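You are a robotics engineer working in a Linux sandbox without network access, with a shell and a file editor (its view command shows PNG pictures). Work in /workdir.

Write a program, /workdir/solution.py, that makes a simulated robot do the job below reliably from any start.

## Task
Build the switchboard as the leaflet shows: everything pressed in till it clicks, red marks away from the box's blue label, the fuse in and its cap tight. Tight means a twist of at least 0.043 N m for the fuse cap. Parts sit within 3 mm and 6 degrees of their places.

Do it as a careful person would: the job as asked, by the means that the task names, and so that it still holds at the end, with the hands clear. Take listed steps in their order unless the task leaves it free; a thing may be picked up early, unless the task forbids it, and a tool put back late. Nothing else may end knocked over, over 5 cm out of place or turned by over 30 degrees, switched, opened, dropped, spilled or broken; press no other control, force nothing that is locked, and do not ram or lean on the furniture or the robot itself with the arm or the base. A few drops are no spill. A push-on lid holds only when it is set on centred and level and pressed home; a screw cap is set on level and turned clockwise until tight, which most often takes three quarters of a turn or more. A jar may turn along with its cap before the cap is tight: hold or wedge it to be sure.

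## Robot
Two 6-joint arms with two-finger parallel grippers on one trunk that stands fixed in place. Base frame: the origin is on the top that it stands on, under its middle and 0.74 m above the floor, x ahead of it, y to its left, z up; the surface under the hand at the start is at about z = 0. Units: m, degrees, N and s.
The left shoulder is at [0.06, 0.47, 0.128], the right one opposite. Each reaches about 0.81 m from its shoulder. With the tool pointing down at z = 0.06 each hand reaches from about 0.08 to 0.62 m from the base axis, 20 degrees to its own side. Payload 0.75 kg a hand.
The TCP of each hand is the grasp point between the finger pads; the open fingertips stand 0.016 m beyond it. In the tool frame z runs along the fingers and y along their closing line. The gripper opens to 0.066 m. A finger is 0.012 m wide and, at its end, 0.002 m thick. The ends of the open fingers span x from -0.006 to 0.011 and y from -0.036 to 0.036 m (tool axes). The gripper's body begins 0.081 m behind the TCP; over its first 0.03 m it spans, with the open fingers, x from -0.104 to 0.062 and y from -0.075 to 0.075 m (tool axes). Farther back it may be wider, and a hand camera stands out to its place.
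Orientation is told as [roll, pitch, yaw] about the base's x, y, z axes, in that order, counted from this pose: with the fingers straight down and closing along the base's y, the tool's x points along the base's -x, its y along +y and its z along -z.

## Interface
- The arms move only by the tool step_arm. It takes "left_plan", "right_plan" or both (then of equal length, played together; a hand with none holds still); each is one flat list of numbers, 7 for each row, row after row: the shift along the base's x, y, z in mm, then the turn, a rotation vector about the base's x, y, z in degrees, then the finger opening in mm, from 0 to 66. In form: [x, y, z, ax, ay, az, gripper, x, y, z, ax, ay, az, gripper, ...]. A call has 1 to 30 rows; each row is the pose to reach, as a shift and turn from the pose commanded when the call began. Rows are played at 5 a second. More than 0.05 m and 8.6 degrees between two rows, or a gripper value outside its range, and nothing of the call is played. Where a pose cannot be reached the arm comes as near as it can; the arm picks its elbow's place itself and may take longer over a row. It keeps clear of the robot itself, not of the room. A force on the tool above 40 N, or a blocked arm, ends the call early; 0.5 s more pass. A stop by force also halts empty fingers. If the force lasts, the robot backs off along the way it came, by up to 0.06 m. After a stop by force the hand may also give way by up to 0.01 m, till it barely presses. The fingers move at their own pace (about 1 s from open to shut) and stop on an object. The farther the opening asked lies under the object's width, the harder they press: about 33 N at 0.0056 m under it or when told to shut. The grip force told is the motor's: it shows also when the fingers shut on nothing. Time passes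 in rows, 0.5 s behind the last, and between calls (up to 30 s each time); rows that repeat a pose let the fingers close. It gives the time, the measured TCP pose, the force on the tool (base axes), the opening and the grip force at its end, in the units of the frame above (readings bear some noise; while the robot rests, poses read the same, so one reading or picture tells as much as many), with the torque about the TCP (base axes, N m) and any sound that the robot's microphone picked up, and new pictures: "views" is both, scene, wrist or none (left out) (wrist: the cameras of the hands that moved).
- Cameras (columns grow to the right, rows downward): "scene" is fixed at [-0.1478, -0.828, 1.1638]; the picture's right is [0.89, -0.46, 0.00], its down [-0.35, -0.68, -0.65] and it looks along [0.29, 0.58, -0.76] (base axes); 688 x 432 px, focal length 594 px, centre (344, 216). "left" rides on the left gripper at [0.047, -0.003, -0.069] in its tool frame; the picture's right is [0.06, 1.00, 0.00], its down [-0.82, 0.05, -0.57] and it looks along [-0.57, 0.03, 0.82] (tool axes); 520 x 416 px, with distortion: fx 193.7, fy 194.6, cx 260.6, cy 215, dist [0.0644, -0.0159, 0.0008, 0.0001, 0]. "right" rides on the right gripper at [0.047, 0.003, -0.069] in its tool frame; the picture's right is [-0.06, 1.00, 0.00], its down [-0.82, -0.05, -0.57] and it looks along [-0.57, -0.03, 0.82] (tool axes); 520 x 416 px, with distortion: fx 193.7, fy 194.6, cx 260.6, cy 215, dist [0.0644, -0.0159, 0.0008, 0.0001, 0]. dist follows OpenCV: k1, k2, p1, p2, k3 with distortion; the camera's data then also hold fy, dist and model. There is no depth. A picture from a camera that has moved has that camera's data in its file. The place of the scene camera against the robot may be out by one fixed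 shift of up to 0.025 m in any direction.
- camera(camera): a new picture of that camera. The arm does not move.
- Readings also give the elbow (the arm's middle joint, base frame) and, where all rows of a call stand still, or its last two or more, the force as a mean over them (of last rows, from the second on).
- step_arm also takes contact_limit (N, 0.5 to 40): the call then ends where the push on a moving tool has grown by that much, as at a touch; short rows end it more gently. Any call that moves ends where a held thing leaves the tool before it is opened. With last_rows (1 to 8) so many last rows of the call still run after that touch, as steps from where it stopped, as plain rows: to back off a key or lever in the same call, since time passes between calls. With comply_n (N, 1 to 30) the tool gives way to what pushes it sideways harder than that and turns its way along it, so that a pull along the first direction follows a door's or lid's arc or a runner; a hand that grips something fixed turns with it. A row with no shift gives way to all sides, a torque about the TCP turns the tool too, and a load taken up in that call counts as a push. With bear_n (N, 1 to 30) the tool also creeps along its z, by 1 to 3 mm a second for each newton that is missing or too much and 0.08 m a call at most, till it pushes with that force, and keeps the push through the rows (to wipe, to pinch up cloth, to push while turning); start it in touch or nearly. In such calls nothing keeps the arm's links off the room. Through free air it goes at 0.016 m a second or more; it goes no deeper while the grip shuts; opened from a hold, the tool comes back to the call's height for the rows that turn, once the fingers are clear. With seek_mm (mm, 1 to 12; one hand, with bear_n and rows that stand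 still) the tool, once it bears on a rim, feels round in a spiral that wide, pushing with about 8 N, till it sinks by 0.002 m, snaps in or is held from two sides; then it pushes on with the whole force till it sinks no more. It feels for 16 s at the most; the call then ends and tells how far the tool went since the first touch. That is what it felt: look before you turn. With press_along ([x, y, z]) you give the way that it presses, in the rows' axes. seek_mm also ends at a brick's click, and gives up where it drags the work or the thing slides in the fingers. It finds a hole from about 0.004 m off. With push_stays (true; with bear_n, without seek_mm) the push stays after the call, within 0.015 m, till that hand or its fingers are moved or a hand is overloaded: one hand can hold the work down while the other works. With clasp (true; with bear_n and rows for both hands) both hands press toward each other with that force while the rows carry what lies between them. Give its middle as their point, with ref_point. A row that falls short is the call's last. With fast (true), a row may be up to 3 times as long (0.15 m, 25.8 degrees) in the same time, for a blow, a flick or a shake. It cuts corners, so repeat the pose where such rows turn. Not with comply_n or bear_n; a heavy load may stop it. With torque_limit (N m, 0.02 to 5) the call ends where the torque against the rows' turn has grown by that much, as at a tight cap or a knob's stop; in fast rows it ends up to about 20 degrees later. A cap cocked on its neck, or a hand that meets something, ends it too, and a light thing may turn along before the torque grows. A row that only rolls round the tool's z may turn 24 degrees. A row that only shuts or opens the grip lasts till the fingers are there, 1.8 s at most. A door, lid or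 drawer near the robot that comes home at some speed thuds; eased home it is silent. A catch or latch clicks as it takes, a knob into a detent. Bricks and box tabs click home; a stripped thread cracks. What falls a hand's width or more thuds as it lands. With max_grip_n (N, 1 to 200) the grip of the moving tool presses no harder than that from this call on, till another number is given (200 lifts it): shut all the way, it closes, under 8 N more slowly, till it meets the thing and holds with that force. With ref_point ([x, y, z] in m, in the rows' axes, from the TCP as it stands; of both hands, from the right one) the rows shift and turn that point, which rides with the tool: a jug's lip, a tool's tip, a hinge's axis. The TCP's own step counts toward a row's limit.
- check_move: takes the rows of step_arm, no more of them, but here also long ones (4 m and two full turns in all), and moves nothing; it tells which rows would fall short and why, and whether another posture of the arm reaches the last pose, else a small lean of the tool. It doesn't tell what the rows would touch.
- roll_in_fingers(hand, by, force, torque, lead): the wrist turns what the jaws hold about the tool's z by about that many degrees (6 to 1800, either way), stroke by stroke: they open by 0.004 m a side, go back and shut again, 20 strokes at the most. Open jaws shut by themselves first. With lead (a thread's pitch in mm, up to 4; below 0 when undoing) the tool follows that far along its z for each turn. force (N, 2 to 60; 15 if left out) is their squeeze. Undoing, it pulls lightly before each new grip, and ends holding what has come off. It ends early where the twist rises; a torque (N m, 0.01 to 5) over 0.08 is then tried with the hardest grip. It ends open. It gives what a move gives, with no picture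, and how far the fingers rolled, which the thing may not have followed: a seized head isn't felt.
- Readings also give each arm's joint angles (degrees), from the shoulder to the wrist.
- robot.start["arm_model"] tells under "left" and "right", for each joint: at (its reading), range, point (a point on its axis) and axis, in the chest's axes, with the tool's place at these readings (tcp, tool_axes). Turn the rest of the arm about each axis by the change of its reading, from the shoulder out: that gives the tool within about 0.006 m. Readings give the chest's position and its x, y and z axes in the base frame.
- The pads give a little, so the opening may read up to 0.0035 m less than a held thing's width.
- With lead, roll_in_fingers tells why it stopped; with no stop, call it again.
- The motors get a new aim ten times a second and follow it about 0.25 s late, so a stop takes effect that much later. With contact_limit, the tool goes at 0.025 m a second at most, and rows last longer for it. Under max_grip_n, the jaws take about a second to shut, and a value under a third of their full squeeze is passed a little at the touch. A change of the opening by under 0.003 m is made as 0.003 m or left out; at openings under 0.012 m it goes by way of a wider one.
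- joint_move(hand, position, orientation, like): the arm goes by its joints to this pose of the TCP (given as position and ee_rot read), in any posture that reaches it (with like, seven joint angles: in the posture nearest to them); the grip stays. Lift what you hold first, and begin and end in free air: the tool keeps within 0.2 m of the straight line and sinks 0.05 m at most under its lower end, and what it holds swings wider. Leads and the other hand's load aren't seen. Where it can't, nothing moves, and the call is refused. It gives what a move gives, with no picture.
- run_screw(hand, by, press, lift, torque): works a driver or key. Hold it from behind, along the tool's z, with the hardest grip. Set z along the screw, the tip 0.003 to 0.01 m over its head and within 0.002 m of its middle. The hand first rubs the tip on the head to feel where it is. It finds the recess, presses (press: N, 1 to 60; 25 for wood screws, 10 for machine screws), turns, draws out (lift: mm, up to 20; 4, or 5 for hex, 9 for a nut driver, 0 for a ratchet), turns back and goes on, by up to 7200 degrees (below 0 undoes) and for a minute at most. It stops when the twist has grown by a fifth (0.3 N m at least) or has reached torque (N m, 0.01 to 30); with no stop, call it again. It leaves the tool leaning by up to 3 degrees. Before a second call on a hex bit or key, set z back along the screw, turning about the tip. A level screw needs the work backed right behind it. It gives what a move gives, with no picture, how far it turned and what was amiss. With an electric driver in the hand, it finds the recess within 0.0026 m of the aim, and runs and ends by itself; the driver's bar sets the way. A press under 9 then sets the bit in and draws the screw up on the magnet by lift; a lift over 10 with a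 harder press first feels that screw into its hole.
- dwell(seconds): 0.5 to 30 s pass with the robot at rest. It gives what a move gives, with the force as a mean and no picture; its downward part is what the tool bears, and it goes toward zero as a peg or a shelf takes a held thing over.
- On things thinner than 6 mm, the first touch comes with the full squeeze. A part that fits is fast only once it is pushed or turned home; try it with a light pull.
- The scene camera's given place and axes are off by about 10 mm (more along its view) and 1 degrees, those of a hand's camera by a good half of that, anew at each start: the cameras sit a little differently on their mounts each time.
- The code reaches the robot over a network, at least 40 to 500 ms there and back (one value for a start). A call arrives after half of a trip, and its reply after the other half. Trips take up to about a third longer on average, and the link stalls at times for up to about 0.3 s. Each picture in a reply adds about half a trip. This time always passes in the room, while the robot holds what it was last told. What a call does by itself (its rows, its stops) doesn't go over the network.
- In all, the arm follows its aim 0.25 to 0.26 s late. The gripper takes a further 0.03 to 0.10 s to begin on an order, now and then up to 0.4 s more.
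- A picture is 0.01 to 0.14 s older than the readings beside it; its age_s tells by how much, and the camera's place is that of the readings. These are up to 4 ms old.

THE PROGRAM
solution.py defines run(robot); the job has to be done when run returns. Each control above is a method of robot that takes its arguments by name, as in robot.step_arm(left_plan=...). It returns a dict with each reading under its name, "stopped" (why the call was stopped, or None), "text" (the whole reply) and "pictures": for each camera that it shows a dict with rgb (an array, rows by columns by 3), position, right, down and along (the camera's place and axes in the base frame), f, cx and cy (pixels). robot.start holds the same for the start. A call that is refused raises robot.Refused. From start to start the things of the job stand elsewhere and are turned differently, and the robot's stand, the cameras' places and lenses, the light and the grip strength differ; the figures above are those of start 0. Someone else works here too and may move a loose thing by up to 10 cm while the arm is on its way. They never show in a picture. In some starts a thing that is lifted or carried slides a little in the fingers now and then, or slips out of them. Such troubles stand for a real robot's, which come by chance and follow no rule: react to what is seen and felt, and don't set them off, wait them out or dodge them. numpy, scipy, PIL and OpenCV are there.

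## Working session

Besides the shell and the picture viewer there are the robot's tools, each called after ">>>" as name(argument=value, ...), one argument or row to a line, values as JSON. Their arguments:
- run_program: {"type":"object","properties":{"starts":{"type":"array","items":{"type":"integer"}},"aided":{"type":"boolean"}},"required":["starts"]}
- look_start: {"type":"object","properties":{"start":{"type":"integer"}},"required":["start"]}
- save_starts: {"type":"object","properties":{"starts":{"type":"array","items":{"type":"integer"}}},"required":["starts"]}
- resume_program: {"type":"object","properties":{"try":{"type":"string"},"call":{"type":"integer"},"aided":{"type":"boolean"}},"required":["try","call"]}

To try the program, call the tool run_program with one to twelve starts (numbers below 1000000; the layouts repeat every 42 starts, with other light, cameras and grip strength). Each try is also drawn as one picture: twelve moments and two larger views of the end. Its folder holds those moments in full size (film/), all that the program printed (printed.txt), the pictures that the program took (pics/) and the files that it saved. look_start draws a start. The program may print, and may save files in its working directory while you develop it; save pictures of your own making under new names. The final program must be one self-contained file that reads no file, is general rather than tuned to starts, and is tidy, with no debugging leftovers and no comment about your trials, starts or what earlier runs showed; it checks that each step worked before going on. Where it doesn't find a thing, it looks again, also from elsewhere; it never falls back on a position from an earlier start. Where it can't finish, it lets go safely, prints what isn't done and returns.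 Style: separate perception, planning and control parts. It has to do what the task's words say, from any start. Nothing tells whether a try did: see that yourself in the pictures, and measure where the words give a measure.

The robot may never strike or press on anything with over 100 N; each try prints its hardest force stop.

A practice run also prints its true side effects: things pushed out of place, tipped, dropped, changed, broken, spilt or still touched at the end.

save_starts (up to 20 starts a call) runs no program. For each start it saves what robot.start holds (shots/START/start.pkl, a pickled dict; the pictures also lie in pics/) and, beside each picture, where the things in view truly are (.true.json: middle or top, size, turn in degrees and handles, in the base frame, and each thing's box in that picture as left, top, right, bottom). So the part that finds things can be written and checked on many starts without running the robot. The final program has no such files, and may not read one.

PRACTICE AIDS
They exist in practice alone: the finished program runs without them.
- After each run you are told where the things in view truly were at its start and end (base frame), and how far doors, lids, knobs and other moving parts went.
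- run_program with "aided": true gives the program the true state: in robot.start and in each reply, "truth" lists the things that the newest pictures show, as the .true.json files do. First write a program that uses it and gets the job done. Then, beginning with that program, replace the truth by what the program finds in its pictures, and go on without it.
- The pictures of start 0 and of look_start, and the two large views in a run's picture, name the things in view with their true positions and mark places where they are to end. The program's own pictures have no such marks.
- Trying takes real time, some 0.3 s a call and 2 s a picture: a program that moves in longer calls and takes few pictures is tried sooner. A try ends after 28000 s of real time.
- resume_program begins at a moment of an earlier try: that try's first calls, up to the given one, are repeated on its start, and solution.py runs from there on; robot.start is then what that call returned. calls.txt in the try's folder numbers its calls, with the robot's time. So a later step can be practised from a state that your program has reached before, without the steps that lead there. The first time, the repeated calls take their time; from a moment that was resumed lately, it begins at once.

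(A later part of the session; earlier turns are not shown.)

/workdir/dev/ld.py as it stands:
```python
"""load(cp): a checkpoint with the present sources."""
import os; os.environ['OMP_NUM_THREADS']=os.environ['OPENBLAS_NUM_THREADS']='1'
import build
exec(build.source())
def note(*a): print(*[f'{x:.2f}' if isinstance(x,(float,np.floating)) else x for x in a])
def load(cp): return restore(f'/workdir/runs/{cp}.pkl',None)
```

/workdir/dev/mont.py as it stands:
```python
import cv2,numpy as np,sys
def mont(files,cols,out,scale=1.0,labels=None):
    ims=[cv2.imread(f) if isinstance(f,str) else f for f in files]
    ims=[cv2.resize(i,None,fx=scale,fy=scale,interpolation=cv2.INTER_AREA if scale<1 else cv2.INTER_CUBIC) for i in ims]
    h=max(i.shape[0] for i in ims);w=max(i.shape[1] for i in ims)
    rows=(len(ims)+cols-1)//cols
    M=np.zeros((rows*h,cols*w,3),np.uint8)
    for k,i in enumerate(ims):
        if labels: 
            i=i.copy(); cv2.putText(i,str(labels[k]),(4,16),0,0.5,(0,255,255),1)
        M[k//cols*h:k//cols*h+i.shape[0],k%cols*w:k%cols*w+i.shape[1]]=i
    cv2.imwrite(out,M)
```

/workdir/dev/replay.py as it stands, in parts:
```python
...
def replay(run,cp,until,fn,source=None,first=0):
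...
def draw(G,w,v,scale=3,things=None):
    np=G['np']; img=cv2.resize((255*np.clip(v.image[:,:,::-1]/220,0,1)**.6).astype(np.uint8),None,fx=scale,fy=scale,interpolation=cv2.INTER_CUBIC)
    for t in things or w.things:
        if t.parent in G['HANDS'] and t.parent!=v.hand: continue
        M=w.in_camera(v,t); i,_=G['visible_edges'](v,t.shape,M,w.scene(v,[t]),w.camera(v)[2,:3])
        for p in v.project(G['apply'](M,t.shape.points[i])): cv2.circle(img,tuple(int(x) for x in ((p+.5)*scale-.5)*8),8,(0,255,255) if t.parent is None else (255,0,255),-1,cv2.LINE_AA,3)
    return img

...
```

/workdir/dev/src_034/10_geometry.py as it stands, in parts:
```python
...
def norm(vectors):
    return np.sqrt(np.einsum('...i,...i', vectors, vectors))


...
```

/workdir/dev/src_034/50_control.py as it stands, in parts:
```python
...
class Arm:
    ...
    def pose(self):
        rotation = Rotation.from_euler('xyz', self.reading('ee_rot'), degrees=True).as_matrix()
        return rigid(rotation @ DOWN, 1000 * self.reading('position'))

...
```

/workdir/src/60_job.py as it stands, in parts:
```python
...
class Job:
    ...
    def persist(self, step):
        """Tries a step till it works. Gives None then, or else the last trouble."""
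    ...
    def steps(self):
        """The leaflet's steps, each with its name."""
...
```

```bash
cd /workdir; cat src/30_vision*
```

```text
# ======================================================================================================
# Perception: single pictures
# ======================================================================================================

TABLE_COLOUR = np.array(PAINT['table'][1], float)
# How far a pixel's class (columns) speaks for the class that is expected there (rows).
SUPPORT = np.array([[1.0, -0.5, -0.3, -0.5, -1.0, -1.0, -1.0],
                    [-1.0, 1.0, -0.6, 0.0, -0.6, -0.6, -0.6],
                    [-1.0, -0.4, 1.0, 0.8, -0.2, -0.6, -0.6],
                    [-1.0, 0.1, 0.0, 1.0, -0.6, -0.6, -0.6],
                    [-1.0, -0.2, 0.0, -0.6, 1.0, 0.3, -0.6],
                    [-1.0, -0.3, -0.3, -0.3, 0.3, 3.0, -0.6],
                    [-0.3, -0.6, -0.3, -0.6, -0.6, -0.6, 1.5]], np.float32)
# The tones that the paints of each class show on a side and on a top, and their scatter.
PAINT_TONES = {WHITE: ((0.25, 0.22, 0.08), (0.75, 0.22, 0.08), (0.25, 0.08, 0.08)),
               DARK: ((-0.95, 0.18, 0.2), (-0.5, 0.18, 0.2), (0.38, 0.1, 0.11)),
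               WARM: ((-0.1, 0.42, -0.45), (0.3, 0.4, -0.35), (0.35, 0.12, 0.2)),
               RED: ((-0.3, 0.9, 0), (0, 0.9, 0), (0.4, 0.3, 0.15)), GREEN: ((-0.3, -0.45, -0.4), (0, -0.45, -0.4), (0.4, 0.2, 0.2))}


class View:
    """A hand camera's picture, with the arm's readings beside it.

    It is white-balanced on the table, whose hue is taken from this and the camera's earlier pictures (casts).
    """

    def __init__(self, picture, hand, joints, opening, casts=()):
        self.hand, self.joints, self.opening = hand, joints, opening
        self.focal = np.array([picture['f'], picture.get('fy', picture['f'])])
        self.centre = np.array([picture['cx'], picture['cy']])
        self.lens = np.array(picture.get('dist', np.zeros(5)), float)
        raw = picture['rgb'].astype(np.float32) + 1
        self.size = np.array(raw.shape[1::-1])
        small = cv2.resize(raw, None, fx=0.25, fy=0.25, interpolation=cv2.INTER_AREA).reshape(-1, 3)
        hues, lit = small / small[:, 1:2], small[:, 1] > 38
        greenness = np.where(lit & (hues[:, 0] < 1) & (hues[:, 2] > 0.7), -np.log(hues[:, 0] * hues[:, 2]) / 2, -1)
        self.cast = np.median(hues[greenness > np.percentile(greenness, 93) - 0.05], 0)
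        cast = np.median([self.cast, *casts], 0)
        table = lit & (np.abs(hues - cast).max(1) < 0.05)
        level = np.median(small[table, 1]) if table.mean() > 0.02 else 85
        self.image = raw * (TABLE_COLOUR / cast / level).astype(np.float32)
        self.labels = classify(self.image)
        self.hidden = np.zeros(raw.shape[:2], bool)

    def project(self, points):
        """Pixels of points in the camera's frame."""
        x, y = np.moveaxis(points[..., :2] / np.maximum(points[..., 2:], 1e-3), -1, 0)
        r2 = np.minimum(x * x + y * y, 3.5)
        k1, k2, p1, p2 = self.lens[:4]
        gain = 1 + r2 * (k1 + r2 * k2)
        return np.stack([x * gain + 2 * p1 * x * y + p2 * (r2 + 2 * x * x),
                         y * gain + 2 * p2 * x * y + p1 * (r2 + 2 * y * y)], -1) * self.focal + self.centre

    def rays(self, pixels):
        rays = np.ones(np.shape(pixels)[:-1] + (3,))
        rays[..., :2] = (pixels - self.centre) / self.focal
        for _ in range(4):
            rays[..., :2] += (pixels - self.project(rays)) / self.focal / 1.05
        return rays

    def sample(self, pixels):
        return cv2.remap(self.image, pixels.astype(np.float32), None, cv2.INTER_LINEAR,
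                         borderMode=cv2.BORDER_REPLICATE)

    def label_at(self, points, labels=None):
        """The class that shows where these points of the camera's frame lie; -1 where the picture doesn't tell."""
        pixels = np.rint(self.project(points)).astype(int)
        inside = (points[..., 2] > 10) & ((pixels > 2) & (pixels < self.size - 3)).all(-1)
        column, row = np.moveaxis(pixels * inside[..., None], -1, 0)
        return np.where(inside & ~self.hidden[row, column], (self.labels if labels is None else labels)[row, column], -1)

    def hide_fingers(self, mount):
        mask = np.zeros(self.hidden.shape, np.uint8)
        edge = np.array([TIP_FRONT + EDGE_FRONT * back for back in (42, 30, 15, 0)]
                        + [TIP_REAR + EDGE_REAR * back for back in (0, 25, 50, 65)]) + self.opening / 2 * Y
        for side in both(1):
            pixels = self.project(apply(inverse(mount), edge * (1, side, 1)))
            out, bottom = self.centre[0] + side * self.size[0], 2 * self.size[1]
            outline = [(out, pixels[0, 1] - 12), pixels[0] - (0, 6), *pixels[1:], (pixels[-1, 0], bottom), (out, bottom)]
            cv2.fillPoly(mask, [np.rint(outline).astype(np.int32)], 1)
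        self.hidden = cv2.dilate(mask, np.ones((7, 7) if self.opening > 10 else (3, 3), np.uint8)) > 0


def tones(image):
    """How much lighter, rosier and bluer than the table each pixel is."""
    red, green, blue = np.log(cv2.GaussianBlur(image, (0, 0), 0.7) / TABLE_COLOUR.astype(np.float32)).transpose(2, 0, 1)
    return (red + green + blue) / 3, red - green, blue - green


def classify(image):
    light, rosy, bluish = tones(image)
    labels = np.full(light.shape, TABLE, np.int8)
    labels[(rosy > 0.11) & (light > -0.2)] = WHITE
    labels[light > 0.42] = WHITE
    labels[(rosy > 0.08) & (bluish > 0.14) & (light < 0.35)] = SLATE
    labels[(light < -0.7) | ((light < -0.33) & (rosy > 0.11))] = DARK
    labels[(rosy > 0.15) & (bluish < -0.2) & (light > -0.8)] = WARM
    labels[(rosy > 0.62) & (bluish > -0.25) & (light > -0.8)] = RED
    labels[(rosy < -0.25) & (bluish < -0.2) & (light > -0.8)] = GREEN
    return labels


def render(scene, rays):
    """What the rays meet of the (shape, pose in the camera's frame) pairs: depth, item, class and normal."""
    depth, item = np.full(len(rays), np.inf), np.full(len(rays), -1)
    label, colour, normal = np.full(len(rays), TABLE), np.tile(TABLE_COLOUR, (len(rays), 1)), np.zeros((len(rays), 3))
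    directions = unit(rays)
    for index, (shape, pose) in enumerate(scene):
        middle = apply(pose, shape.middle)
        near = np.flatnonzero(middle @ middle - (directions @ middle) ** 2 < shape.radius ** 2)
        if len(near):
            far, solid, facing = shape.cast(inverse(pose)[:3, 3], rays[near] @ pose[:3, :3])
            front = far < depth[near]
            hit = near[front]
            depth[hit], item[hit], normal[hit] = far[front], index, facing[front] @ pose[:3, :3].T
            label[hit], colour[hit] = shape.classes[solid[front]], shape.colours[solid[front]]
    return depth, item, label, colour, normal


def edge_normals(view, points, steps):
    """Pixels of edge points, the edges' normals there, and the steps' lengths in pixels."""
    pixels = view.project(points)
    along = (view.project(points + 0.05 * steps) - pixels) / 0.05
    return pixels, unit(along)[:, ::-1] * (-1, 1), norm(along)


def visible_edges(view, shape, pose, others, up):
    """The edge points that should show, and the change of colour expected across each."""
    toward = inverse(pose)[:3, 3] - shape.points
    index = np.flatnonzero(((shape.sides * toward[:, None]).sum(-1) > 0).any(1))
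    index = index[view.label_at(apply(pose, shape.points[index])) >= 0]
    points = apply(pose, shape.points[index])
    normals = edge_normals(view, points, shape.steps[index] @ pose[:3, :3].T)[1]
    across = np.c_[normals / view.focal, np.zeros(len(index))]
    rays = np.concatenate([points / points[:, 2:] + reach * across for reach in (0.15, -0.15, 1.2, -1.2)])
    depth, item, _, colour, facing = render([(shape, pose), *others], rays)
    painted = norm(colour[:len(index)] - colour[len(index):2 * len(index)]) > 0
    colour[item >= 0] *= 0.68 + 0.32 * (facing[item >= 0] @ up)[:, None]
    if shape.by_hue:
        colour -= colour.mean(1, keepdims=True)
    depth, colour = depth.reshape(4, -1)[:2] - points[:, 2], colour.reshape(4, -1, 3)
    contrast = colour[0] - colour[1]
    good = painted & (np.abs(depth).min(0) < 1) & (depth.min(0) > -1.5) & (norm(contrast) > 25)
    good &= norm(colour[2] - colour[3] - contrast) < 0.5 * norm(contrast)
    return index[good], contrast[good]


def edge_profiles(view, pixels, normals, contrast, reach):
    """How much of the expected change of colour is found at each offset along the normals."""
    offsets = np.arange(-reach - 1, reach + 1.01, 0.5)
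    line = pixels[:, None] + offsets[:, None] * normals[:, None]
    colours = sum(view.sample(line + aside * normals[:, None, ::-1] * (1, -1)) for aside in (-1, 0, 1)) / 3
    change = np.einsum('ijk,ik->ij', colours[:, 4:] - colours[:, :-4], contrast)
    return offsets[2:-2], change / (contrast ** 2).sum(1)[:, None]


def nearest_peaks(offsets, strength, expected, spread):
    """The offset and strength of each profile's best peak near where it is expected."""
    peak = np.zeros(strength.shape, bool)
    peak[:, 1:-1] = (strength[:, 1:-1] >= strength[:, :-2]) & (strength[:, 1:-1] > strength[:, 2:])
    worth = peak * strength * np.exp(-0.5 * ((offsets - np.reshape(expected, (-1, 1))) / spread) ** 2)
    rows, best = np.arange(len(worth)), np.clip(worth.argmax(1), 1, len(offsets) - 2)
    before, top, after = (strength[rows, best + k] for k in (-1, 0, 1))
    fine = np.clip((before - after) / np.minimum(before - 2 * top + after, -1e-6), -1, 1)
    return offsets[best] + 0.25 * fine, np.where(worth[rows, best] > 0, top, 0)


class EdgeFit:
    """A shape's pose in the camera's frame, fitted to a picture's edges from a guess and its covariance.

    score is the share of its edges that were found; information and pull are the normal equations of the
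    picture alone, for a small change of the fitted pose.
    """

    def __init__(self, view, shape, guess, covariance, others, up):
        self.pose, self.score, self.length = guess, 0.0, 0.0
        self.information, self.pull = np.zeros((6, 6)), np.zeros(6)
        prior, scatter = np.linalg.inv(covariance), np.linalg.cholesky(covariance)
        random, reach = np.random.default_rng(0), None
        for _ in range(5):
            index, contrast = visible_edges(view, shape, self.pose, others, up)
            if len(index) < 8:
                self.score = self.length = 0.0
                return
            points = shape.points[index]
            pixels, normals, lengths = edge_normals(view, apply(self.pose, points),
                                                    shape.steps[index] @ self.pose[:3, :3].T)
            nudged = view.project(apply(self.pose @ twist(1e-4 * np.eye(6)), points))
            slope = ((nudged - pixels) * normals).sum(-1).T / 1e-4
            if reach is None:
                doubt = np.percentile(norm(slope @ scatter), 80)
                reach = np.clip(2.5 * doubt, 3, 36)
            offsets, strength = edge_profiles(view, pixels, normals, contrast, int(reach))
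            change = np.zeros(6)
            if reach > 4:
                tries = random.normal(size=(3000, 6)) @ scatter.T * min(1, reach / 2.5 / doubt)
                tries[0] = 0
                some = random.permutation(len(index))[:200]
                smooth = cv2.GaussianBlur(np.clip(strength[some], -0.1, 0.5), (0, 0), reach / 4, sigmaY=0.01)
                smooth[:, [0, -1]] = 0
                cell = np.clip(np.rint(2 * (slope[some] @ tries.T - offsets[0])).astype(int), 0, len(offsets) - 1)
                change = tries[np.take_along_axis(smooth, cell, 1).sum(0).argmax()]
            gone, share = untwist(inverse(guess) @ self.pose), np.minimum(lengths / 3, 1)
            for spread in (4, 3, 2, 1.5) if reach > 4 else (2, 1.5, 1, 1):
                found, height = nearest_peaks(offsets, strength, slope @ change, spread)
                weight = share * np.clip(height / 0.25, 0, 1) ** 2 / (1 + (2 * (found - slope @ change) / spread) ** 2) ** 2
                weight *= 5 / (1 + weight.sum() / 150)
                self.information = slope.T @ (slope * weight[:, None])
                change = np.linalg.solve(self.information + prior, slope.T @ (weight * found) - prior @ gone)
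            miss = found - slope @ change
            self.pose, self.pull = self.pose @ twist(change), slope.T @ (weight * miss)
            self.score = np.average((height > 0.12) & (np.abs(miss) < 0.9), weights=lengths)
            self.length = lengths.sum()
            if reach <= 3 and np.percentile(np.abs(slope @ change), 90) < 0.7:
                return
            reach = max(3, reach / 2.2)


def find_mount(views):
    """The camera's true pose on its hand, from the outline of the fingers at several openings."""
    nominal, edges = CAMERA_MOUNT[views[0].hand], []
    for first, last, count in ((TIP_FRONT + 32 * EDGE_FRONT, TIP_FRONT, 24), (TIP_FRONT, TIP_REAR, 6),
                               (TIP_REAR, TIP_REAR + 45 * EDGE_REAR, 30)):
        edges += [(first + (last - first) * k / (count + 3), unit(last - first)) for k in range(2, count + 2)]
    points, steps = np.swapaxes(edges, 0, 1)
    steps = np.concatenate([steps, steps * (-1, 1, -1)])
    points = [np.concatenate([(points + view.opening / 2 * Y) * (1, side, 1) for side in (1, -1)]) for view in views]

    def mounted(error):
        return shift(error[..., :3]) @ nominal @ twist(error * (0, 0, 0, DEG, DEG, DEG))

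    def outline(error):
        back = inverse(mounted(error))
        return [edge_normals(view, apply(back, p), steps @ back[:3, :3].T)[:2] for view, p in zip(views, points)]

    tries = np.pad(lattice(*[np.arange(-20, 21, 2)] * 3), ((0, 0), (0, 3)))
    worth = np.zeros(len(tries))
    for view, p, (_, normals) in zip(views, points, outline(np.zeros(6))):
        light = np.minimum(np.log(cv2.GaussianBlur(view.image.mean(2), (0, 0), 2.5)), np.log(90))
        pixels = view.project(apply(inverse(mounted(tries)), p[::2]))
        outer, inner = (cv2.remap(light, (pixels + s * normals[::2]).astype(np.float32), None, cv2.INTER_LINEAR,
                                  borderMode=cv2.BORDER_REPLICATE) for s in (4, -4))
        worth += (outer - inner).sum(1)
    error = tries[worth.argmax()]
    for spread in (4, 3, 2, 1.5):
        marks = []
        for view, (pixels, normals) in zip(views, outline(error)):
            found, height = nearest_peaks(*edge_profiles(view, pixels, normals, np.full((len(pixels), 3), 50.0), 8), 0, spread)
            marks.append((pixels + found[:, None] * normals, normals, np.clip(height / 0.3, 0, 1)))

        def misses(trial):
            return np.concatenate([((pixels - mark) * normals).sum(1) * weight
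                                   for (pixels, _), (mark, normals, weight) in zip(outline(trial), marks)]
                                  + [trial / (10, 10, 10, 1.2, 1.2, 1.2)])
        result = least_squares(misses, error, loss='cauchy', f_scale=0.15 * spread, max_nfev=12)
        error = result.x
    sharp = np.concatenate([weight for _, _, weight in marks]) > 0.5
    return mounted(error), np.mean(sharp & (np.abs(result.fun[:-6]) < 0.6))


def match_template(view, labels, camera, shape, rest, seed, span):
    """The pose near a seed, resting so on the table, that explains the most pixels, and the area it explains."""
    corners = apply(rest, shape.corners)
    height, radius = corners[:, 2].max() * 0.85, norm(corners[:, :2]).max()
    cell = max(1.2, radius / 22)
    slant = norm(seed[:2] - camera[:2, 3]) / max(camera[2, 3] - height, 20)
    inner = int((radius + height * min(slant, 1.5)) / cell) + 1
    outer = inner + int(span / cell) + 1
    steps = np.arange(-outer, outer + 1) * cell
    ground = lattice(steps + seed[0], steps + seed[1], [height]).reshape(len(steps), len(steps), 3)
    seen = view.label_at(apply(inverse(camera), ground), labels)
    evidence = {c: np.where(seen < 0, np.float32(-0.1), SUPPORT[c, seen]) for c in set(shape.classes)}
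    core = slice(outer - inner, outer + inner + 1)
    rays = ground[core, core].reshape(-1, 3) - camera[:3, 3]
    near = np.flatnonzero(norm(np.cross(unit(rays), np.r_[seed[:2], height / 2] - camera[:3, 3])) < shape.radius + 4)
    turns = shape.turns if rest[2, 2] > 0.99 else 1
    best = (-np.inf, None)
    for yaw in np.arange(0, 2 * np.pi / turns, min(15 * DEG, 7 / radius)):
        pose = planar(seed[0], seed[1], yaw) @ rest
        depth, solid, _ = shape.cast(apply(inverse(pose), camera[:3, 3]), rays[near] @ pose[:3, :3])
        template = np.full(len(rays), -1)
        template[near] = np.where(np.isfinite(depth), shape.classes[solid], -1)
        template = template.reshape(2 * inner + 1, -1)
        worth = sum(cv2.matchTemplate(e, (template == c).astype(np.float32), cv2.TM_CCORR) for c, e in evidence.items())
        if worth.max() * cell ** 2 > best[0]:
            offset = (np.array(np.unravel_index(worth.argmax(), worth.shape)) - (outer - inner)) * cell
            best = worth.max() * cell ** 2, shift(np.r_[offset, 0]) @ pose
    return best


class Backdrop:
    """A picture held against the known things: how far each pixel speaks for a paint in front of them instead."""

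    def __init__(self, view, camera, scene):
        self.view, self.eye, self.back, free = view, camera[:3, 3], inverse(camera), ~view.hidden.ravel()
        self.depth, _, _, colour, normal = render(scene, view.rays(np.indices(view.labels.shape).reshape(2, -1)[::-1].T))
        surface = 2 * colour.sum(1) + (normal @ camera[2, :3] > 0.7)
        seen, odd = np.reshape(tones(view.image), (3, -1)).T, np.zeros(len(free))

        def oddness(misses):
            return np.minimum(0.5 * (misses ** 2).sum(1), 3)
        for number in np.unique(surface[free]):
            misses = seen[free & (surface == number)] - np.median(seen[free & (surface == number)], 0)
            odd[free & (surface == number)] = oddness(misses / (1.5 * np.median(np.abs(misses), 0) + (0.08, 0.04, 0.04)))
        weight = free * np.where(ndimage.morphological_gradient(surface.reshape(view.labels.shape), 3).ravel(), 0.3, 1)
        self.gain = np.zeros((GREEN + 1, 2, len(free)), np.float32)
        for paint, (*means, scatter) in PAINT_TONES.items():
            self.gain[paint] = [weight * (odd - oddness((seen - mean) / scatter)) for mean in means]

    def evidence(self, points, classes, on_top):
        """How far the picture speaks for paints of these classes at these points."""
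        points = apply(self.back, points)
        pixels = np.rint(self.view.project(points)).astype(int)
        inside = ((pixels >= 0) & (pixels < self.view.size)).all(-1)
        cells = (pixels[..., 1] * self.view.size[0] + pixels[..., 0]) * inside
        return self.gain[classes, on_top, cells] * (inside & (points[..., 2] < self.depth[cells] + 2))


def fit_to_backdrops(backdrops, shape, places, gaps, random):
    """The poses, however tilted and near one of these places, that the pictures agree on best, and their worths."""
    points, normals, classes = shape.surface(random)

    def agreed(each):
        return (np.sum(each, 0) - np.max(each, 0) / 2) / (len(each) - 0.5)

    def worth(poses, count):
        placed, outward = apply(poses, points[:count]), normals[:count] @ np.swapaxes(poses[:, :3, :3], 1, 2)
        on_top = (outward[..., 2] > 0.6).astype(int)
        seen = [(backdrop.evidence(placed, classes[:count], on_top) * (outward * unit(backdrop.eye - placed)).sum(-1).clip(0)).mean(1)
                for backdrop in backdrops]
        room = gaps(placed - 2 * outward)
        sunk, afloat = np.clip(-room, 0, 2).mean(1), np.maximum(room.min(1) - 100 / count - 3, 0)
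        return 4 * agreed(seen) - min(count / 40, 4) * sunk - afloat / 20

    def worths(poses, count):
        return np.concatenate([worth(some, count) for some in np.array_split(poses.reshape(-1, 4, 4), poses.size * count // 10 ** 6 + 1)])

    anchors = random.integers(len(points), size=len(places))
    best = np.argsort(-agreed([backdrop.evidence(places, classes[anchors], 1) for backdrop in backdrops]))[:400]
    best = np.repeat(best, 40)
    anchors = np.array([random.choice(np.flatnonzero(classes == paint), 40) for paint in classes[anchors[best[::40]]]]).ravel()
    tilts = random.normal(size=(len(best), 3)) * random.uniform(0, 0.6 if len(shape.rests) > 1 else 0.3, (len(best), 1))
    turns = turn(tilts) @ turn(random.uniform(0, 2 * np.pi, (len(best), 1)) * Z) @ random.choice(shape.rests, len(best))[:, :3, :3]
    poses, centred = rigid(turns, places[best]) @ shift(-points[anchors]), shift(shape.middle)
    scores = worths(poses, 50)
    for keep, step, count in [(200, 6, 50)] * 2 + [(60, 4, 100)] * 3 + [(24, 2.5, 250)] * 4 + [(16, 1.2, 400)] * 4:
        poses = poses[np.argsort(-scores)[:keep]]
        moves = random.normal(size=(keep, 30, 6)) * random.uniform(0.2, 1, (keep, 30, 1)) * step
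        moves[..., 3:] *= 1.5 / shape.radius
        moves[:, 0] = 0
        tries = poses[:, None] @ centred @ twist(moves) @ inverse(centred)
        scores = worths(tries, count).reshape(keep, -1)
        poses, scores = tries[np.arange(keep), scores.argmax(1)], scores.max(1)
    return poses, scores


def window(view, shape, pose, margin):
    """The pixels round a shape, thinned out where there are many, and the size of their grid."""
    corners = apply(pose, shape.corners)
    if corners[:, 2].max() < 15:
        return np.zeros((0, 2), int), (0, 0), 1
    pixels = view.project(corners[corners[:, 2] >= 15])
    low = np.maximum(pixels.min(0) - margin, 0).astype(int)
    high = np.minimum(pixels.max(0) + margin + 1, view.size).astype(int)
    step = 1 + int(np.sqrt(np.prod(np.maximum(high - low, 0))) / 90)
    columns, rows = (np.arange(a, b, step) for a, b in zip(low, high))
    return lattice(rows, columns)[:, ::-1].astype(int), (len(rows), len(columns)), step


class Likeness:
    """How well the pixels' classes bear out a shape at a pose, among other shapes.

    shown: the share of it that is in view; inside: the share of that which has the right class; bare: the
    share that shows the table instead; around: the share of its surround that shows the table or the others.
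    """

    def __init__(self, view, shape, pose, others):
        self.shown = self.inside = self.bare = self.around = self.area = 0.0
        pixels, size, step = window(view, shape, pose, 6)
        if not len(pixels):
            return
        rays = view.rays(pixels)
        _, item, expected, _, _ = render([(shape, pose), *others], rays)
        whole = render([(shape, pose)], rays)[1] == 0
        seen, free = view.labels[pixels[:, 1], pixels[:, 0]], ~view.hidden[pixels[:, 1], pixels[:, 0]]
        mine = (item == 0) & free
        ring = ndimage.binary_dilation(whole.reshape(size), iterations=max(2, 5 // step))
        ring = (ring & ~ndimage.binary_dilation(whole.reshape(size))).ravel() & free
        if mine.any() and ring.any():
            framed = view.project(apply(pose, shape.points))
            self.shown = mine.sum() / whole.sum() * ((framed > 0) & (framed < view.size)).all(1).mean()
            self.inside, self.bare = np.mean(SUPPORT[expected[mine], seen[mine]] > 0.5), np.mean(seen[mine] == TABLE)
            self.around = np.mean((seen[ring] == TABLE) | (item[ring] > 0))
            self.area = mine.sum() * step ** 2


def variant_support(view, variants, others):
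    """For each of several (shape, pose) pairs with one outline, how well its face's markings match the picture."""
    pixels, size, step = window(view, *variants[0], 4)
    rays = view.rays(pixels)
    drawn = [render([variant], rays) for variant in variants]
    solid = np.all([depth < np.inf for depth, *_ in drawn], 0)
    solid &= (drawn[0][0] < render(others, rays)[0]) & ~view.hidden[pixels[:, 1], pixels[:, 0]]
    face = np.any([normal @ pose[:3, 2] > 0.9 for (*_, normal), (_, pose) in zip(drawn, variants)], 0)
    telling = ndimage.binary_erosion((solid & face).reshape(size))
    if telling.sum() < 20:
        return np.zeros(len(variants))

    def logs(colours, blur):
        return np.log(cv2.GaussianBlur(colours.reshape(*size, 3).astype(np.float32), (0, 0), blur) + 15)[telling]
    seen = logs(view.image[pixels[:, 1], pixels[:, 0]], 0.6)
    misses = np.array([logs(colour, 0.6 + 0.5 / step) - seen for _, _, _, colour, _ in drawn])
    plain = np.ptp(misses, axis=0).max(1)
    misses -= np.median(misses[0, plain <= np.percentile(plain, 20) + 0.02], 0).clip(-0.9, 0.9).mean()
    misses -= np.median(misses, 1, keepdims=True).clip(-0.08, 0.08)
    costs = 0.5 * misses.mean(2) ** 2 + 6 * misses.var(2)
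    return -8 * step ** 2 * np.minimum(costs, 0.5).sum(1)
```

```bash
cd /workdir; cat dev/replay.py dev/t35.py dev/t38.py; cat dev/devtail.py; ls runs/038_start3/pics | sed -n 110,120p
```

```text
"""replay(run, cp, until, fn): re-runs a try's own program on its logged replies."""
import os; os.environ['OMP_NUM_THREADS']=os.environ['OPENBLAS_NUM_THREADS']='1'
import pickle,cv2,sys
class Stop(BaseException): pass
def replay(run,cp,until,fn,source=None,first=0):
    G={'__name__':'rp'}; exec(source or open(f'/workdir/runs/{run}/solution.py').read(),G)
    G['note']=lambda *a: print(f"[{G['DEV'].n}]",*[f'{x:.2f}' if isinstance(x,float) else x for x in a]) if G.get('SAY') else 0
    _v=G['Arm'].view
    def view(s): G['LAST']=_v(s); return G['LAST']
    G['Arm'].view=view
    L=pickle.load(open(f'/workdir/runs/{run}/log.pkl','rb'))
    def full(r):
        r=dict(r)
        if r.get('pictures'): r['pictures']={k:{**v,'rgb':cv2.imdecode(v['rgb'],1)} for k,v in r['pictures'].items()}
        return r
    class R:
        start=full(L[0][2]); Refused=RuntimeError
        def __getattr__(s,name):
            def call(**kw):
                if G['DEV'].n>=until: raise Stop
                G['DEV'].n+=1; return full(L[G['DEV'].n-first][2])
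            return call
    job=G['restore'](f'/workdir/runs/{cp}.pkl' if '/' in cp else f'/workdir/runs/{run}/cp_{cp}.pkl',R()) if cp else G['Job'](R())
    try: fn(job,G)
    except Stop: pass
    return job,G
def draw(G,w,v,scale=3,things=None):
    np=G['np']; img=cv2.resize((255*np.clip(v.image[:,:,::-1]/220,0,1)**.6).astype(np.uint8),None,fx=scale,fy=scale,interpolation=cv2.INTER_CUBIC)
    for t in things or w.things:
        if t.parent in G['HANDS'] and t.parent!=v.hand: continue
        M=w.in_camera(v,t); i,_=G['visible_edges'](v,t.shape,M,w.scene(v,[t]),w.camera(v)[2,:3])
        for p in v.project(G['apply'](M,t.shape.points[i])): cv2.circle(img,tuple(int(x) for x in ((p+.5)*scale-.5)*8),8,(0,255,255) if t.parent is None else (255,0,255),-1,cv2.LINE_AA,3)
    return img

def last_view(G,job):
    return G['LAST']
from replay import *
ims=[]
for until in (756,760,762,764):
    def fn(job,G):
        job.worker.troubles=G['Trouble'],
        try: job.persist(list(job.steps())[-5][1])
        except G['Trouble'] as e: print(e)
    job,G=replay('034_start201','5',until,fn)
    v=G['LAST']; w=job.world; t=job.worker.load
    print(until,G['mm'](t.pose), G['np'].sqrt(G['np'].diag(w.covariance[G['np'].ix_(t.cells,t.cells)])))
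    ims.append(draw(G,w,v,3,[t])[0:800,520:1100])
cv2.imwrite('m1.png',G['np'].hstack(ims))
from ld import *
from ld import _register
import pickle,sys
from mont import mont
def case(f):
    _register()
    class U(pickle.Unpickler):
        def persistent_load(s,p): return None
    return U(open('/workdir/runs/'+f+'.pkl','rb')).load()
PAL=np.array([(90,110,80),(255,255,255),(0,0,0),(160,120,110),(60,170,220),(0,0,255),(0,255,0),(255,0,255)],np.uint8)
def crop(v,w,img,c,r=75,s=3):
    x,y=v.project(apply(inverse(w.camera(v)),c)).astype(int); x=np.clip(x,0,519); y=np.clip(y,0,415)
    return cv2.resize(np.pad(img,((r,r),(r,r),(0,0)))[y:y+2*r,x:x+2*r],None,fx=s,fy=s,interpolation=cv2.INTER_CUBIC)
def rgb(v): return (255*np.clip(v.image[:,:,::-1]/220,0,1)**.7).astype(np.uint8)
if __name__=='__main__':
    rows=[[],[],[]]
    for f in sys.argv[1:]:
        truth,(w,views,kind)=case(f)
        for v in views:
            c=apply(w.box.pose,40*Z); L=w.against_scene(v)
            m=(EVIDENCE[SHAPES[kind].classes[:2]].max(0)[L]>0.9)&(L>=0)
            rows[0].append(crop(v,w,rgb(v),c,100,1.6)); rows[1].append(crop(v,w,PAL[v.labels],c,100,1.6)); rows[2].append(crop(v,w,PAL[np.where(m,7,L//7)],c,100,1.6))
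    cv2.imwrite('m1.png',np.vstack([np.hstack(r) for r in rows]))
# ---------------- development only ----------------
import pickle, time as _time, os as _os, traceback as _tb
np.set_printoptions(suppress=True, linewidth=200, precision=2)
cv2.setNumThreads(1)
_LOG = []
_T0 = _time.process_time()
def note(*a):
    with open('notes.txt', 'a') as f: print(f'[{DEV.n} p{DEV.pics}]', *[f'{x:.2f}' if isinstance(x, (float, np.floating)) else x for x in a], file=f)
def extra(r):
    return ' | '.join(l for l in r['text'].split('\n') if not l.startswith(('left_', 'right_', 'chest', 'time_s', 'left joints', 'right joints')))[:400]
class DEV:
    n = 0; pics = 0; truth = []
class Tap:
    def __init__(s, robot):
        s._r = robot; s.start = robot.start; s.Refused = robot.Refused; DEV.truth = robot.start.get('truth', [])
        _LOG.append(('start', {}, s._slim(robot.start)))
    def _slim(s, r):
        r = dict(r)
        if r.get('pictures'): r['pictures'] = {k: {**v, 'rgb': cv2.imencode('.png', np.ascontiguousarray(v['rgb']), [cv2.IMWRITE_PNG_COMPRESSION, 1])[1]} for k, v in r['pictures'].items()}
        return r
    def __getattr__(s, name):
        def call(**kw):
            r = getattr(s._r, name)(**kw); DEV.n += 1; DEV.pics += len(r.get('pictures') or {})
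            if 'truth' in r and r.get('pictures'): DEV.truth = r['truth']
            _LOG.append((name, kw, s._slim(r))); return r
        return call
import sys as _sys, types as _types
def mm(T): return untwist(T)/[1,1,1,DEG,DEG,DEG]
def _register():
    m = _types.ModuleType('solmod'); _sys.modules['solmod'] = m
    for k, v in list(globals().items()):
        if isinstance(v, type) and v.__module__ in (__name__, 'solmod', 'builtins') and k[0].isupper():
            try: v.__module__ = 'solmod'; setattr(m, k, v)
            except TypeError: pass
class _P(pickle.Pickler):
    def persistent_id(s, o): return 'robot' if isinstance(o, Tap) else 'view' if isinstance(o, View) else None
def checkpoint(name, state):
    state.worker.troubles, keep = None, state.worker.troubles
    try: _checkpoint(name, state)
    finally: state.worker.troubles = keep
def _checkpoint(name, state):
    _register(); note('CHECKPOINT', name, 'call', DEV.n)
    with open(f'cp_{name}.pkl', 'wb') as f: _P(f).dump((DEV.n, state))
def restore(path, robot):
    _register()
    class U(pickle.Unpickler):
        def persistent_load(s, p): return robot if p == 'robot' else None
    DEV.n, state = U(open(path, 'rb')).load(); return state
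_run = run
def run(robot):
    try: _run(Tap(robot))
    except Exception: note('CRASH', _tb.format_exc()); print(_tb.format_exc()[-900:])
    finally:
        note('cpu', _time.process_time() - _T0); pickle.dump(_LOG, open('log.pkl', 'wb'))
VERBOSE = False
def fallen_case(world, views, kind):
    _register()
    class P(pickle.Pickler):
        def persistent_id(s, o): return 'view' if isinstance(o, View) and not any(o is v for v in views) else None
    with open(f'fallen_{DEV.n}.pkl', 'wb') as f: P(f).dump((DEV.truth, (world, views, kind)))
1079_right.png
107_left.json
107_left.png
1081_right.json
1081_right.png
1083_right.json
1083_right.png
1085_right.json
1085_right.png
1087_right.json
1087_right.png
```

```bash
cd /workdir/dev; cat > t49.py <<'E'
from replay import *
import numpy as np
ims=[]
def fn(job,G):
    _vote=G['World']._vote
    def vote(s,view,thing,fit,others):
        b=thing.votes.copy(); r=_vote(s,view,thing,fit,others)
        if np.linalg.norm(thing.pose[:2,3]-(474,-34))<10:
            d=thing.votes-b; print(G['DEV'].n,thing.kinds,(d-d.max()).round().tolist(),fit.score)
            ims.append(draw(G,s,view,2,[thing]))
        return r
    G['World']._vote=vote
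    job.worker.troubles=G['Trouble'],
    job.persist(list(job.steps())[6][1])
job,G=replay('038_start3','9',520,fn)
cv2.imwrite('m1.png',np.hstack(ims[:2]))
E
python t49.py
```

```text
503 ('switch', 'fuse holder', 'pilot light', 'bell push') [[-180.0, -206.0], [0.0, 0.0], [-1153.0, -1153.0], [-714.0, -187.0]] 0.64986538506707
505 ('switch', 'fuse holder', 'pilot light', 'bell push') [[0.0, 0.0], [0.0, 0.0], [0.0, 0.0], [0.0, 0.0]] 0.505914815969686
510 ('switch', 'fuse holder', 'pilot light', 'bell push') [[0.0, 0.0], [0.0, 0.0], [0.0, 0.0], [0.0, 0.0]] 0.630124775600976Traceback (most recent call last):
  File "/workdir/dev/t49.py", line 15, in <module>
    job,G=replay('038_start3','9',520,fn)
          ~~~~~~^^^^^^^^^^^^^^^^^^^^^^^^^
  File "/workdir/dev/replay.py", line 24, in replay
    try: fn(job,G)
         ~~^^^^^^^
  File "/workdir/dev/t49.py", line 14, in fn
    job.persist(list(job.steps())[6][1])
    ~~~~~~~~~~~^^^^^^^^^^^^^^^^^^^^^^^^^
  File "<string>", line 2546, in persist
  File "<string>", line 2495, in persist
  File "<string>", line 2386, in fit_module
  File "<string>", line 2089, in bring
  File "<string>", line 2036, in set_down
  File "<string>", line 1901, in travel
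  File "<string>", line 2533, in follow
AttributeError: 'NoneType' object has no attribute 'random'
```

```bash
cd /workdir/dev; sed -i "s/^    G\['World'\]._vote=vote/    G['World']._vote=vote; G['_state']['done'].update(range(99))/" t49.py; python t49.py | head -3
```

```text
503 ('switch', 'fuse holder', 'pilot light', 'bell push') [[-180.0, -206.0], [0.0, 0.0], [-1153.0, -1153.0], [-714.0, -187.0]] 0.64986538506707
505 ('switch', 'fuse holder', 'pilot light', 'bell push') [[0.0, 0.0], [0.0, 0.0], [0.0, 0.0], [0.0, 0.0]] 0.505914815969686
510 ('switch', 'fuse holder', 'pilot light', 'bell push') [[0.0, 0.0], [0.0, 0.0], [0.0, 0.0], [0.0, 0.0]] 0.630124775600976
```

View /workdir/dev/m1.png

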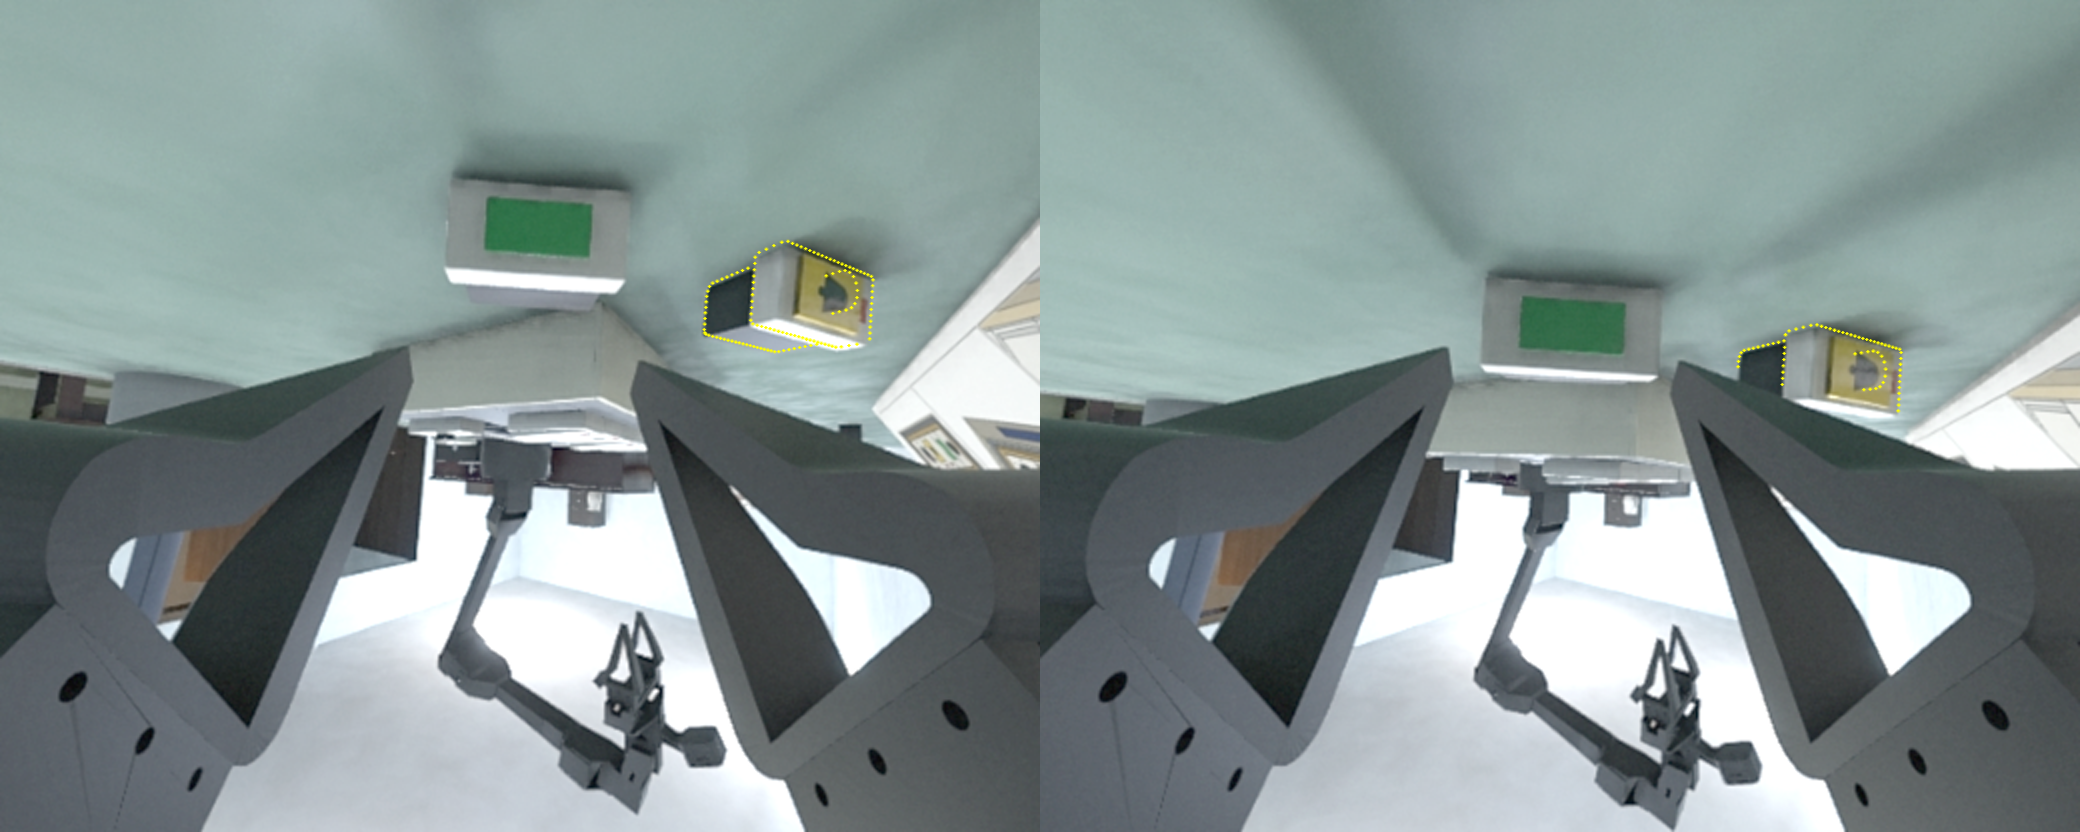

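```bash
cd /workdir; cat src/20_parts*
```

```text
# ======================================================================================================
# The parts, and where the leaflet puts them
# ======================================================================================================

# Classes of pixels, and the paints of the parts: a class and a colour in a white-balanced picture.
TABLE, WHITE, DARK, SLATE, WARM, RED, GREEN = range(7)
PAINT = {'table': (TABLE, (85, 112, 106)), 'white': (WHITE, (165, 172, 176)), 'steel': (WHITE, (110, 125, 140)),
         'dark': (DARK, (46, 48, 56)), 'black': (DARK, (24, 24, 28)), 'slate': (SLATE, (95, 105, 122)),
         'tan': (WARM, (150, 135, 85)), 'wood': (WARM, (160, 125, 80)), 'yellow': (WARM, (140, 135, 40)),
         'red': (RED, (140, 40, 40)), 'green': (GREEN, (35, 120, 60))}

PITCH, ROW, PLATE_TOP = 22.5, 39.0, 40.0
BODY_HEIGHT, FACE_HEIGHT = 22.0, 31.0
NARROW = ('switch', 'fuse holder', 'pilot light', 'bell push')
WIDE = ('socket', 'regulator')


def cuboid(xs, ys, zs):
    return lattice(xs, ys, zs)


def rod(radius, zs, x=0, y=0, sides=16):
    angles = np.arange(sides) * 2 * np.pi / sides
    return np.array([(x + radius * np.cos(a), y + radius * np.sin(a), z) for z in zs for a in angles])


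def both(half):
    return -half, half


class Shape:
    """A part as painted convex solids, with points along its edges and the ways in which it can rest.

    With by_hue it is sought by its outer edges alone, and by their change of hue rather than of brightness.
    """

    def __init__(self, solids, rests, turns=1, spacing=2.0, by_hue=False):
        self.turns, self.by_hue, self.paints = turns, by_hue, [paint for paint, _ in solids]
        self.classes = np.array([PAINT[paint][0] for paint, _ in solids])
        self.colours = np.array([PAINT[paint][1] for paint, _ in solids], float)
        self.solids = [corners for _, corners in solids]
        self.corners = np.concatenate(self.solids)
        self.low, self.high = self.corners.min(0), self.corners.max(0)
        self.middle, self.radius = (self.low + self.high) / 2, norm(self.high - self.low) / 2
        self.rests = [self.resting(turn(np.array(rest) * DEG)) for rest in rests]
        planes, edges = [], []
        for corners in self.solids:
            hull = ConvexHull(corners)
            _, first, face = np.unique(hull.equations.round(4) + 0.0, axis=0, return_index=True, return_inverse=True)
            planes.append(hull.equations[first])
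            for one, (triangle, neighbours) in enumerate(zip(hull.simplices, hull.neighbors)):
                for corner, other in enumerate(neighbours):
                    if other > one and face[one] != face[other]:
                        a, b = corners[np.delete(triangle, corner)]
                        count = max(1, round(norm(b - a) / spacing))
                        edges += [(a + (b - a) * (k + 0.5) / count, (b - a) / count,
                                   hull.equations[one, :3], hull.equations[other, :3]) for k in range(count)]
        self.planes = np.concatenate(planes)
        self.owner = np.repeat(np.arange(len(planes)), [len(p) for p in planes])
        self.first_plane = np.searchsorted(self.owner, np.arange(len(planes)))
        edges = np.array(edges)
        if by_hue:
            edges = edges[(np.abs(edges[:, 0, :2]) > self.high[:2] - 0.1).any(1)]
        self.points, self.steps, self.sides = edges[:, 0], edges[:, 1], edges[:, 2:]

    def resting(self, rotation):
        """The pose in which the part, turned so, lies on the table with its middle over the origin."""
        middle = rotation @ self.middle
        return rigid(rotation, (-middle[0], -middle[1], -(self.corners @ rotation[2]).min()))

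    def cast(self, origin, rays):
        """For each ray: how far along it the part is met, on which solid, and the normal there."""
        slope = (self.planes[:, :3] @ rays.T).astype(np.float32)
        slope[slope == 0] = 1e-9
        depth = -(self.planes[:, :3] @ origin + self.planes[:, 3]).astype(np.float32)[:, None] / slope
        entries = np.where(slope < 0, depth, -np.inf)
        near = np.maximum.reduceat(entries, self.first_plane)
        far = np.minimum.reduceat(np.where(slope > 0, depth, np.inf), self.first_plane)
        near[(near > far) | (near < 0)] = np.inf
        solid = near.argmin(0)
        face = np.where(self.owner[:, None] == solid, entries, -np.inf).argmax(0)
        return near.min(0), solid, self.planes[face, :3]

    def surface(self, random, count=4000):
        """Points strewn over the part's surface, with their normals and classes."""
        samples = []
        for origin in self.middle + 10 * self.radius * unit(random.normal(size=(count // 10, 3))):
            rays = random.uniform(self.middle - self.radius, self.middle + self.radius, (40, 3)) - origin
            depth, solid, normals = self.cast(origin, rays)
            hit = np.isfinite(depth)
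            samples.append(np.c_[origin + rays[hit] * depth[hit, None], normals[hit], self.classes[solid[hit]]])
        samples = random.permutation(np.concatenate(samples))
        return samples[:, :3], samples[:, 3:6], samples[:, 6].astype(int)

    def gap(self, points):
        """From the nearest solid's farthest plane: a close lower bound of the distance."""
        return np.maximum.reduceat(points @ self.planes[:, :3].T + self.planes[:, 3], self.first_plane, axis=-1).min(-1)

    def distance(self, points):
        """From the part's bounding box; below zero inside it."""
        beyond = np.abs(points - self.middle) - (self.high - self.low) / 2
        return norm(np.maximum(beyond, 0)) + np.maximum.reduce(list(np.moveaxis(beyond, -1, 0))).clip(max=0)


def box_shape():
    wall, slot, divider = 3, 19.45, 1.57
    x, y, plate = 88 - wall, 78 - wall, (PLATE_TOP - 12, PLATE_TOP)
    solids = [('white', cuboid(both(88), (s * y, s * 78), (0, PLATE_TOP))) for s in both(1)]
    solids += [('white', cuboid((s * x, s * 88), both(y), (0, PLATE_TOP))) for s in both(1)]
    solids += [('slate', cuboid(both(x), ys, plate)) for ys in ((-y, -ROW - slot), both(ROW - slot), (ROW + slot, y))]
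    for row, cuts in ((ROW, (-2, 0, 1)), (-ROW, (-2, -1, 0, 1))):
        bars = [(s * x, s * (3 * PITCH - divider)) for s in both(1)]
        bars += [(cut * PITCH - divider, cut * PITCH + divider) for cut in cuts]
        solids += [('slate', cuboid(xs, (row - slot, row + slot), plate)) for xs in bars]
    return Shape(solids + [('black', cuboid(both(x), both(y), (1, 15)))], [(0, 0, 0)], spacing=3.0)


def module_shape(wide, face, turns=1):
    body, cap = (20.5, 22.2) if wide else (9.3, 11.0)
    foot = cuboid(both(body - 2), both(17.1), [0])
    solids = [('dark', np.concatenate([foot, cuboid(both(body), both(19.1), (3, BODY_HEIGHT))])),
              ('white', cuboid(both(cap), both(22.5), (BODY_HEIGHT, FACE_HEIGHT)))]
    rests = [(0, 0, 0), (0, 85, 0), (0, -85, 0), (80, 0, 0), (-80, 0, 0), (0, 180, 0)]
    return Shape(solids + face, rests, turns)


def rocker(half, ys, proud):
    """A piece of the switch's sloping rocker."""
    return np.array([(x, y, z) for x in both(half) for y in ys for z in (30, 33.5 - 0.067 * y + proud)])


def frame_shape():
    """The frame's opening widens toward the bottom."""
    bars = [[cuboid(both(74), (s * (22.9 + flare), s * 29.3), zs), cuboid((s * (67.7 + flare), s * 74), both(25), zs)]
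            for s in both(1) for flare, zs in ((0, (7, 8)), (2.1, [0]))]
    bars = [np.concatenate(pair) for upper, lower in (bars[:2], bars[2:]) for pair in zip(upper, lower)]
    return Shape([('tan', bar) for bar in bars], [(0, 0, 0)], turns=2, spacing=2.5, by_hue=True)


PRINT = (30, FACE_HEIGHT + 0.1)
ROUND_RESTS = [(0, 0, 0), (0, 90, 0), (0, 180, 0)]
SHAPES = {
    'box': box_shape(),
    'switch': module_shape(False, [('white', rocker(9.4, both(20.5), 0)), ('red', rocker(4, (15.6, 18.5), 0.1))]),
    'fuse holder': module_shape(False, [('dark', rod(5.9, (30, 35.2)))], turns=2),
    'pilot light': module_shape(False, [('green', cuboid(both(6.3), both(13.1), (30, 32)))], turns=2),
    'bell push': module_shape(False, [('yellow', cuboid(both(9), (-16.6, 13.4), (30, 33.3))),
                                      ('red', cuboid(both(3.8), (16.6, 19.5), PRINT))]),
    'socket': module_shape(True, [('red', cuboid(both(3.9), (18.1, 20.9), PRINT)),
                                  ('black', rod(4.1, PRINT, 0, 10.4, 10))]
                           + [('black', rod(2.7, PRINT, x, -11.6, 8)) for x in both(9.55)]),
    'regulator': module_shape(True, [('red', cuboid(both(3.9), (17.2, 20), PRINT)), ('steel', rod(3, (30, 40.5)))]),
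    'frame': frame_shape(),
    'knob': Shape([('dark', rod(12.4, (0.1, 16))), ('red', cuboid(both(1.5), (1, 12), (15, 16.1))),
                   ('black', rod(3.3, (0, 1), sides=8))], ROUND_RESTS),
    'fuse cap': Shape([('dark', rod(9.15, (0.1, 17.8))), ('black', rod(6.8, (0, 1), sides=12))], ROUND_RESTS, turns=12),
    'fuse': Shape([('steel', rod(3, (0, 5), sides=12)), ('white', rod(3, (5, 27), sides=12)),
                   ('steel', rod(3, (27, 32), sides=12))], ROUND_RESTS[:2], turns=12, spacing=0.8),
    'block': Shape([('wood', cuboid(both(22), both(22), (0, 15.5)))], [(0, 0, 0)], turns=4),
}
# The robot's own footings: each arm's plate and column, and the post between the arms.
ARM_FOOT = Shape([('dark', apply(planar(0, 0, np.pi / 8), rod(108, (0, 12), sides=8))), ('dark', rod(61, (0, 85), sides=12))], [], spacing=50)
POST = Shape([('white', rod(50, (0, 30), sides=12)), ('dark', rod(30, (0, 200), sides=8))], [], spacing=50)
FOOTINGS = [(ARM_FOOT, shift(SHOULDER[hand] * (1, 1, 0))) for hand in HANDS] + [(POST, np.eye(4))]
FUSE_IN_BLOCK = shift(5 * Z)

# The modules in the leaflet's order, each with its middle in the box's frame. The blue label is at -y.
SLOTS = [(kind, shift((x * PITCH, y, PLATE_TOP - BODY_HEIGHT))) for kind, x, y in (
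    ('switch', -2.5, ROW), ('socket', -1, ROW), ('switch', 0.5, ROW), ('socket', 2, ROW),
    ('fuse holder', -2.5, -ROW), ('pilot light', -1.5, -ROW), ('switch', -0.5, -ROW),
    ('bell push', 0.5, -ROW), ('regulator', 2, -ROW))]
FRAME_SEATS = [shift((0, y, PLATE_TOP)) for y in (ROW, -ROW)]
HOLDER, REGULATOR = 4, 8
# In their modules' frames: the seat of the knob and of the fuse cap, the fuse's seat, and the tops of neck and shaft.
FACE_SEAT, FUSE_SEAT, NECK_TOP, SHAFT_TOP = shift(FACE_HEIGHT * Z), shift(14 * Z), 35.2, 40.5
CAP_ON_NECK, CAP_PITCH = shift(33.5 * Z), 1.4
```

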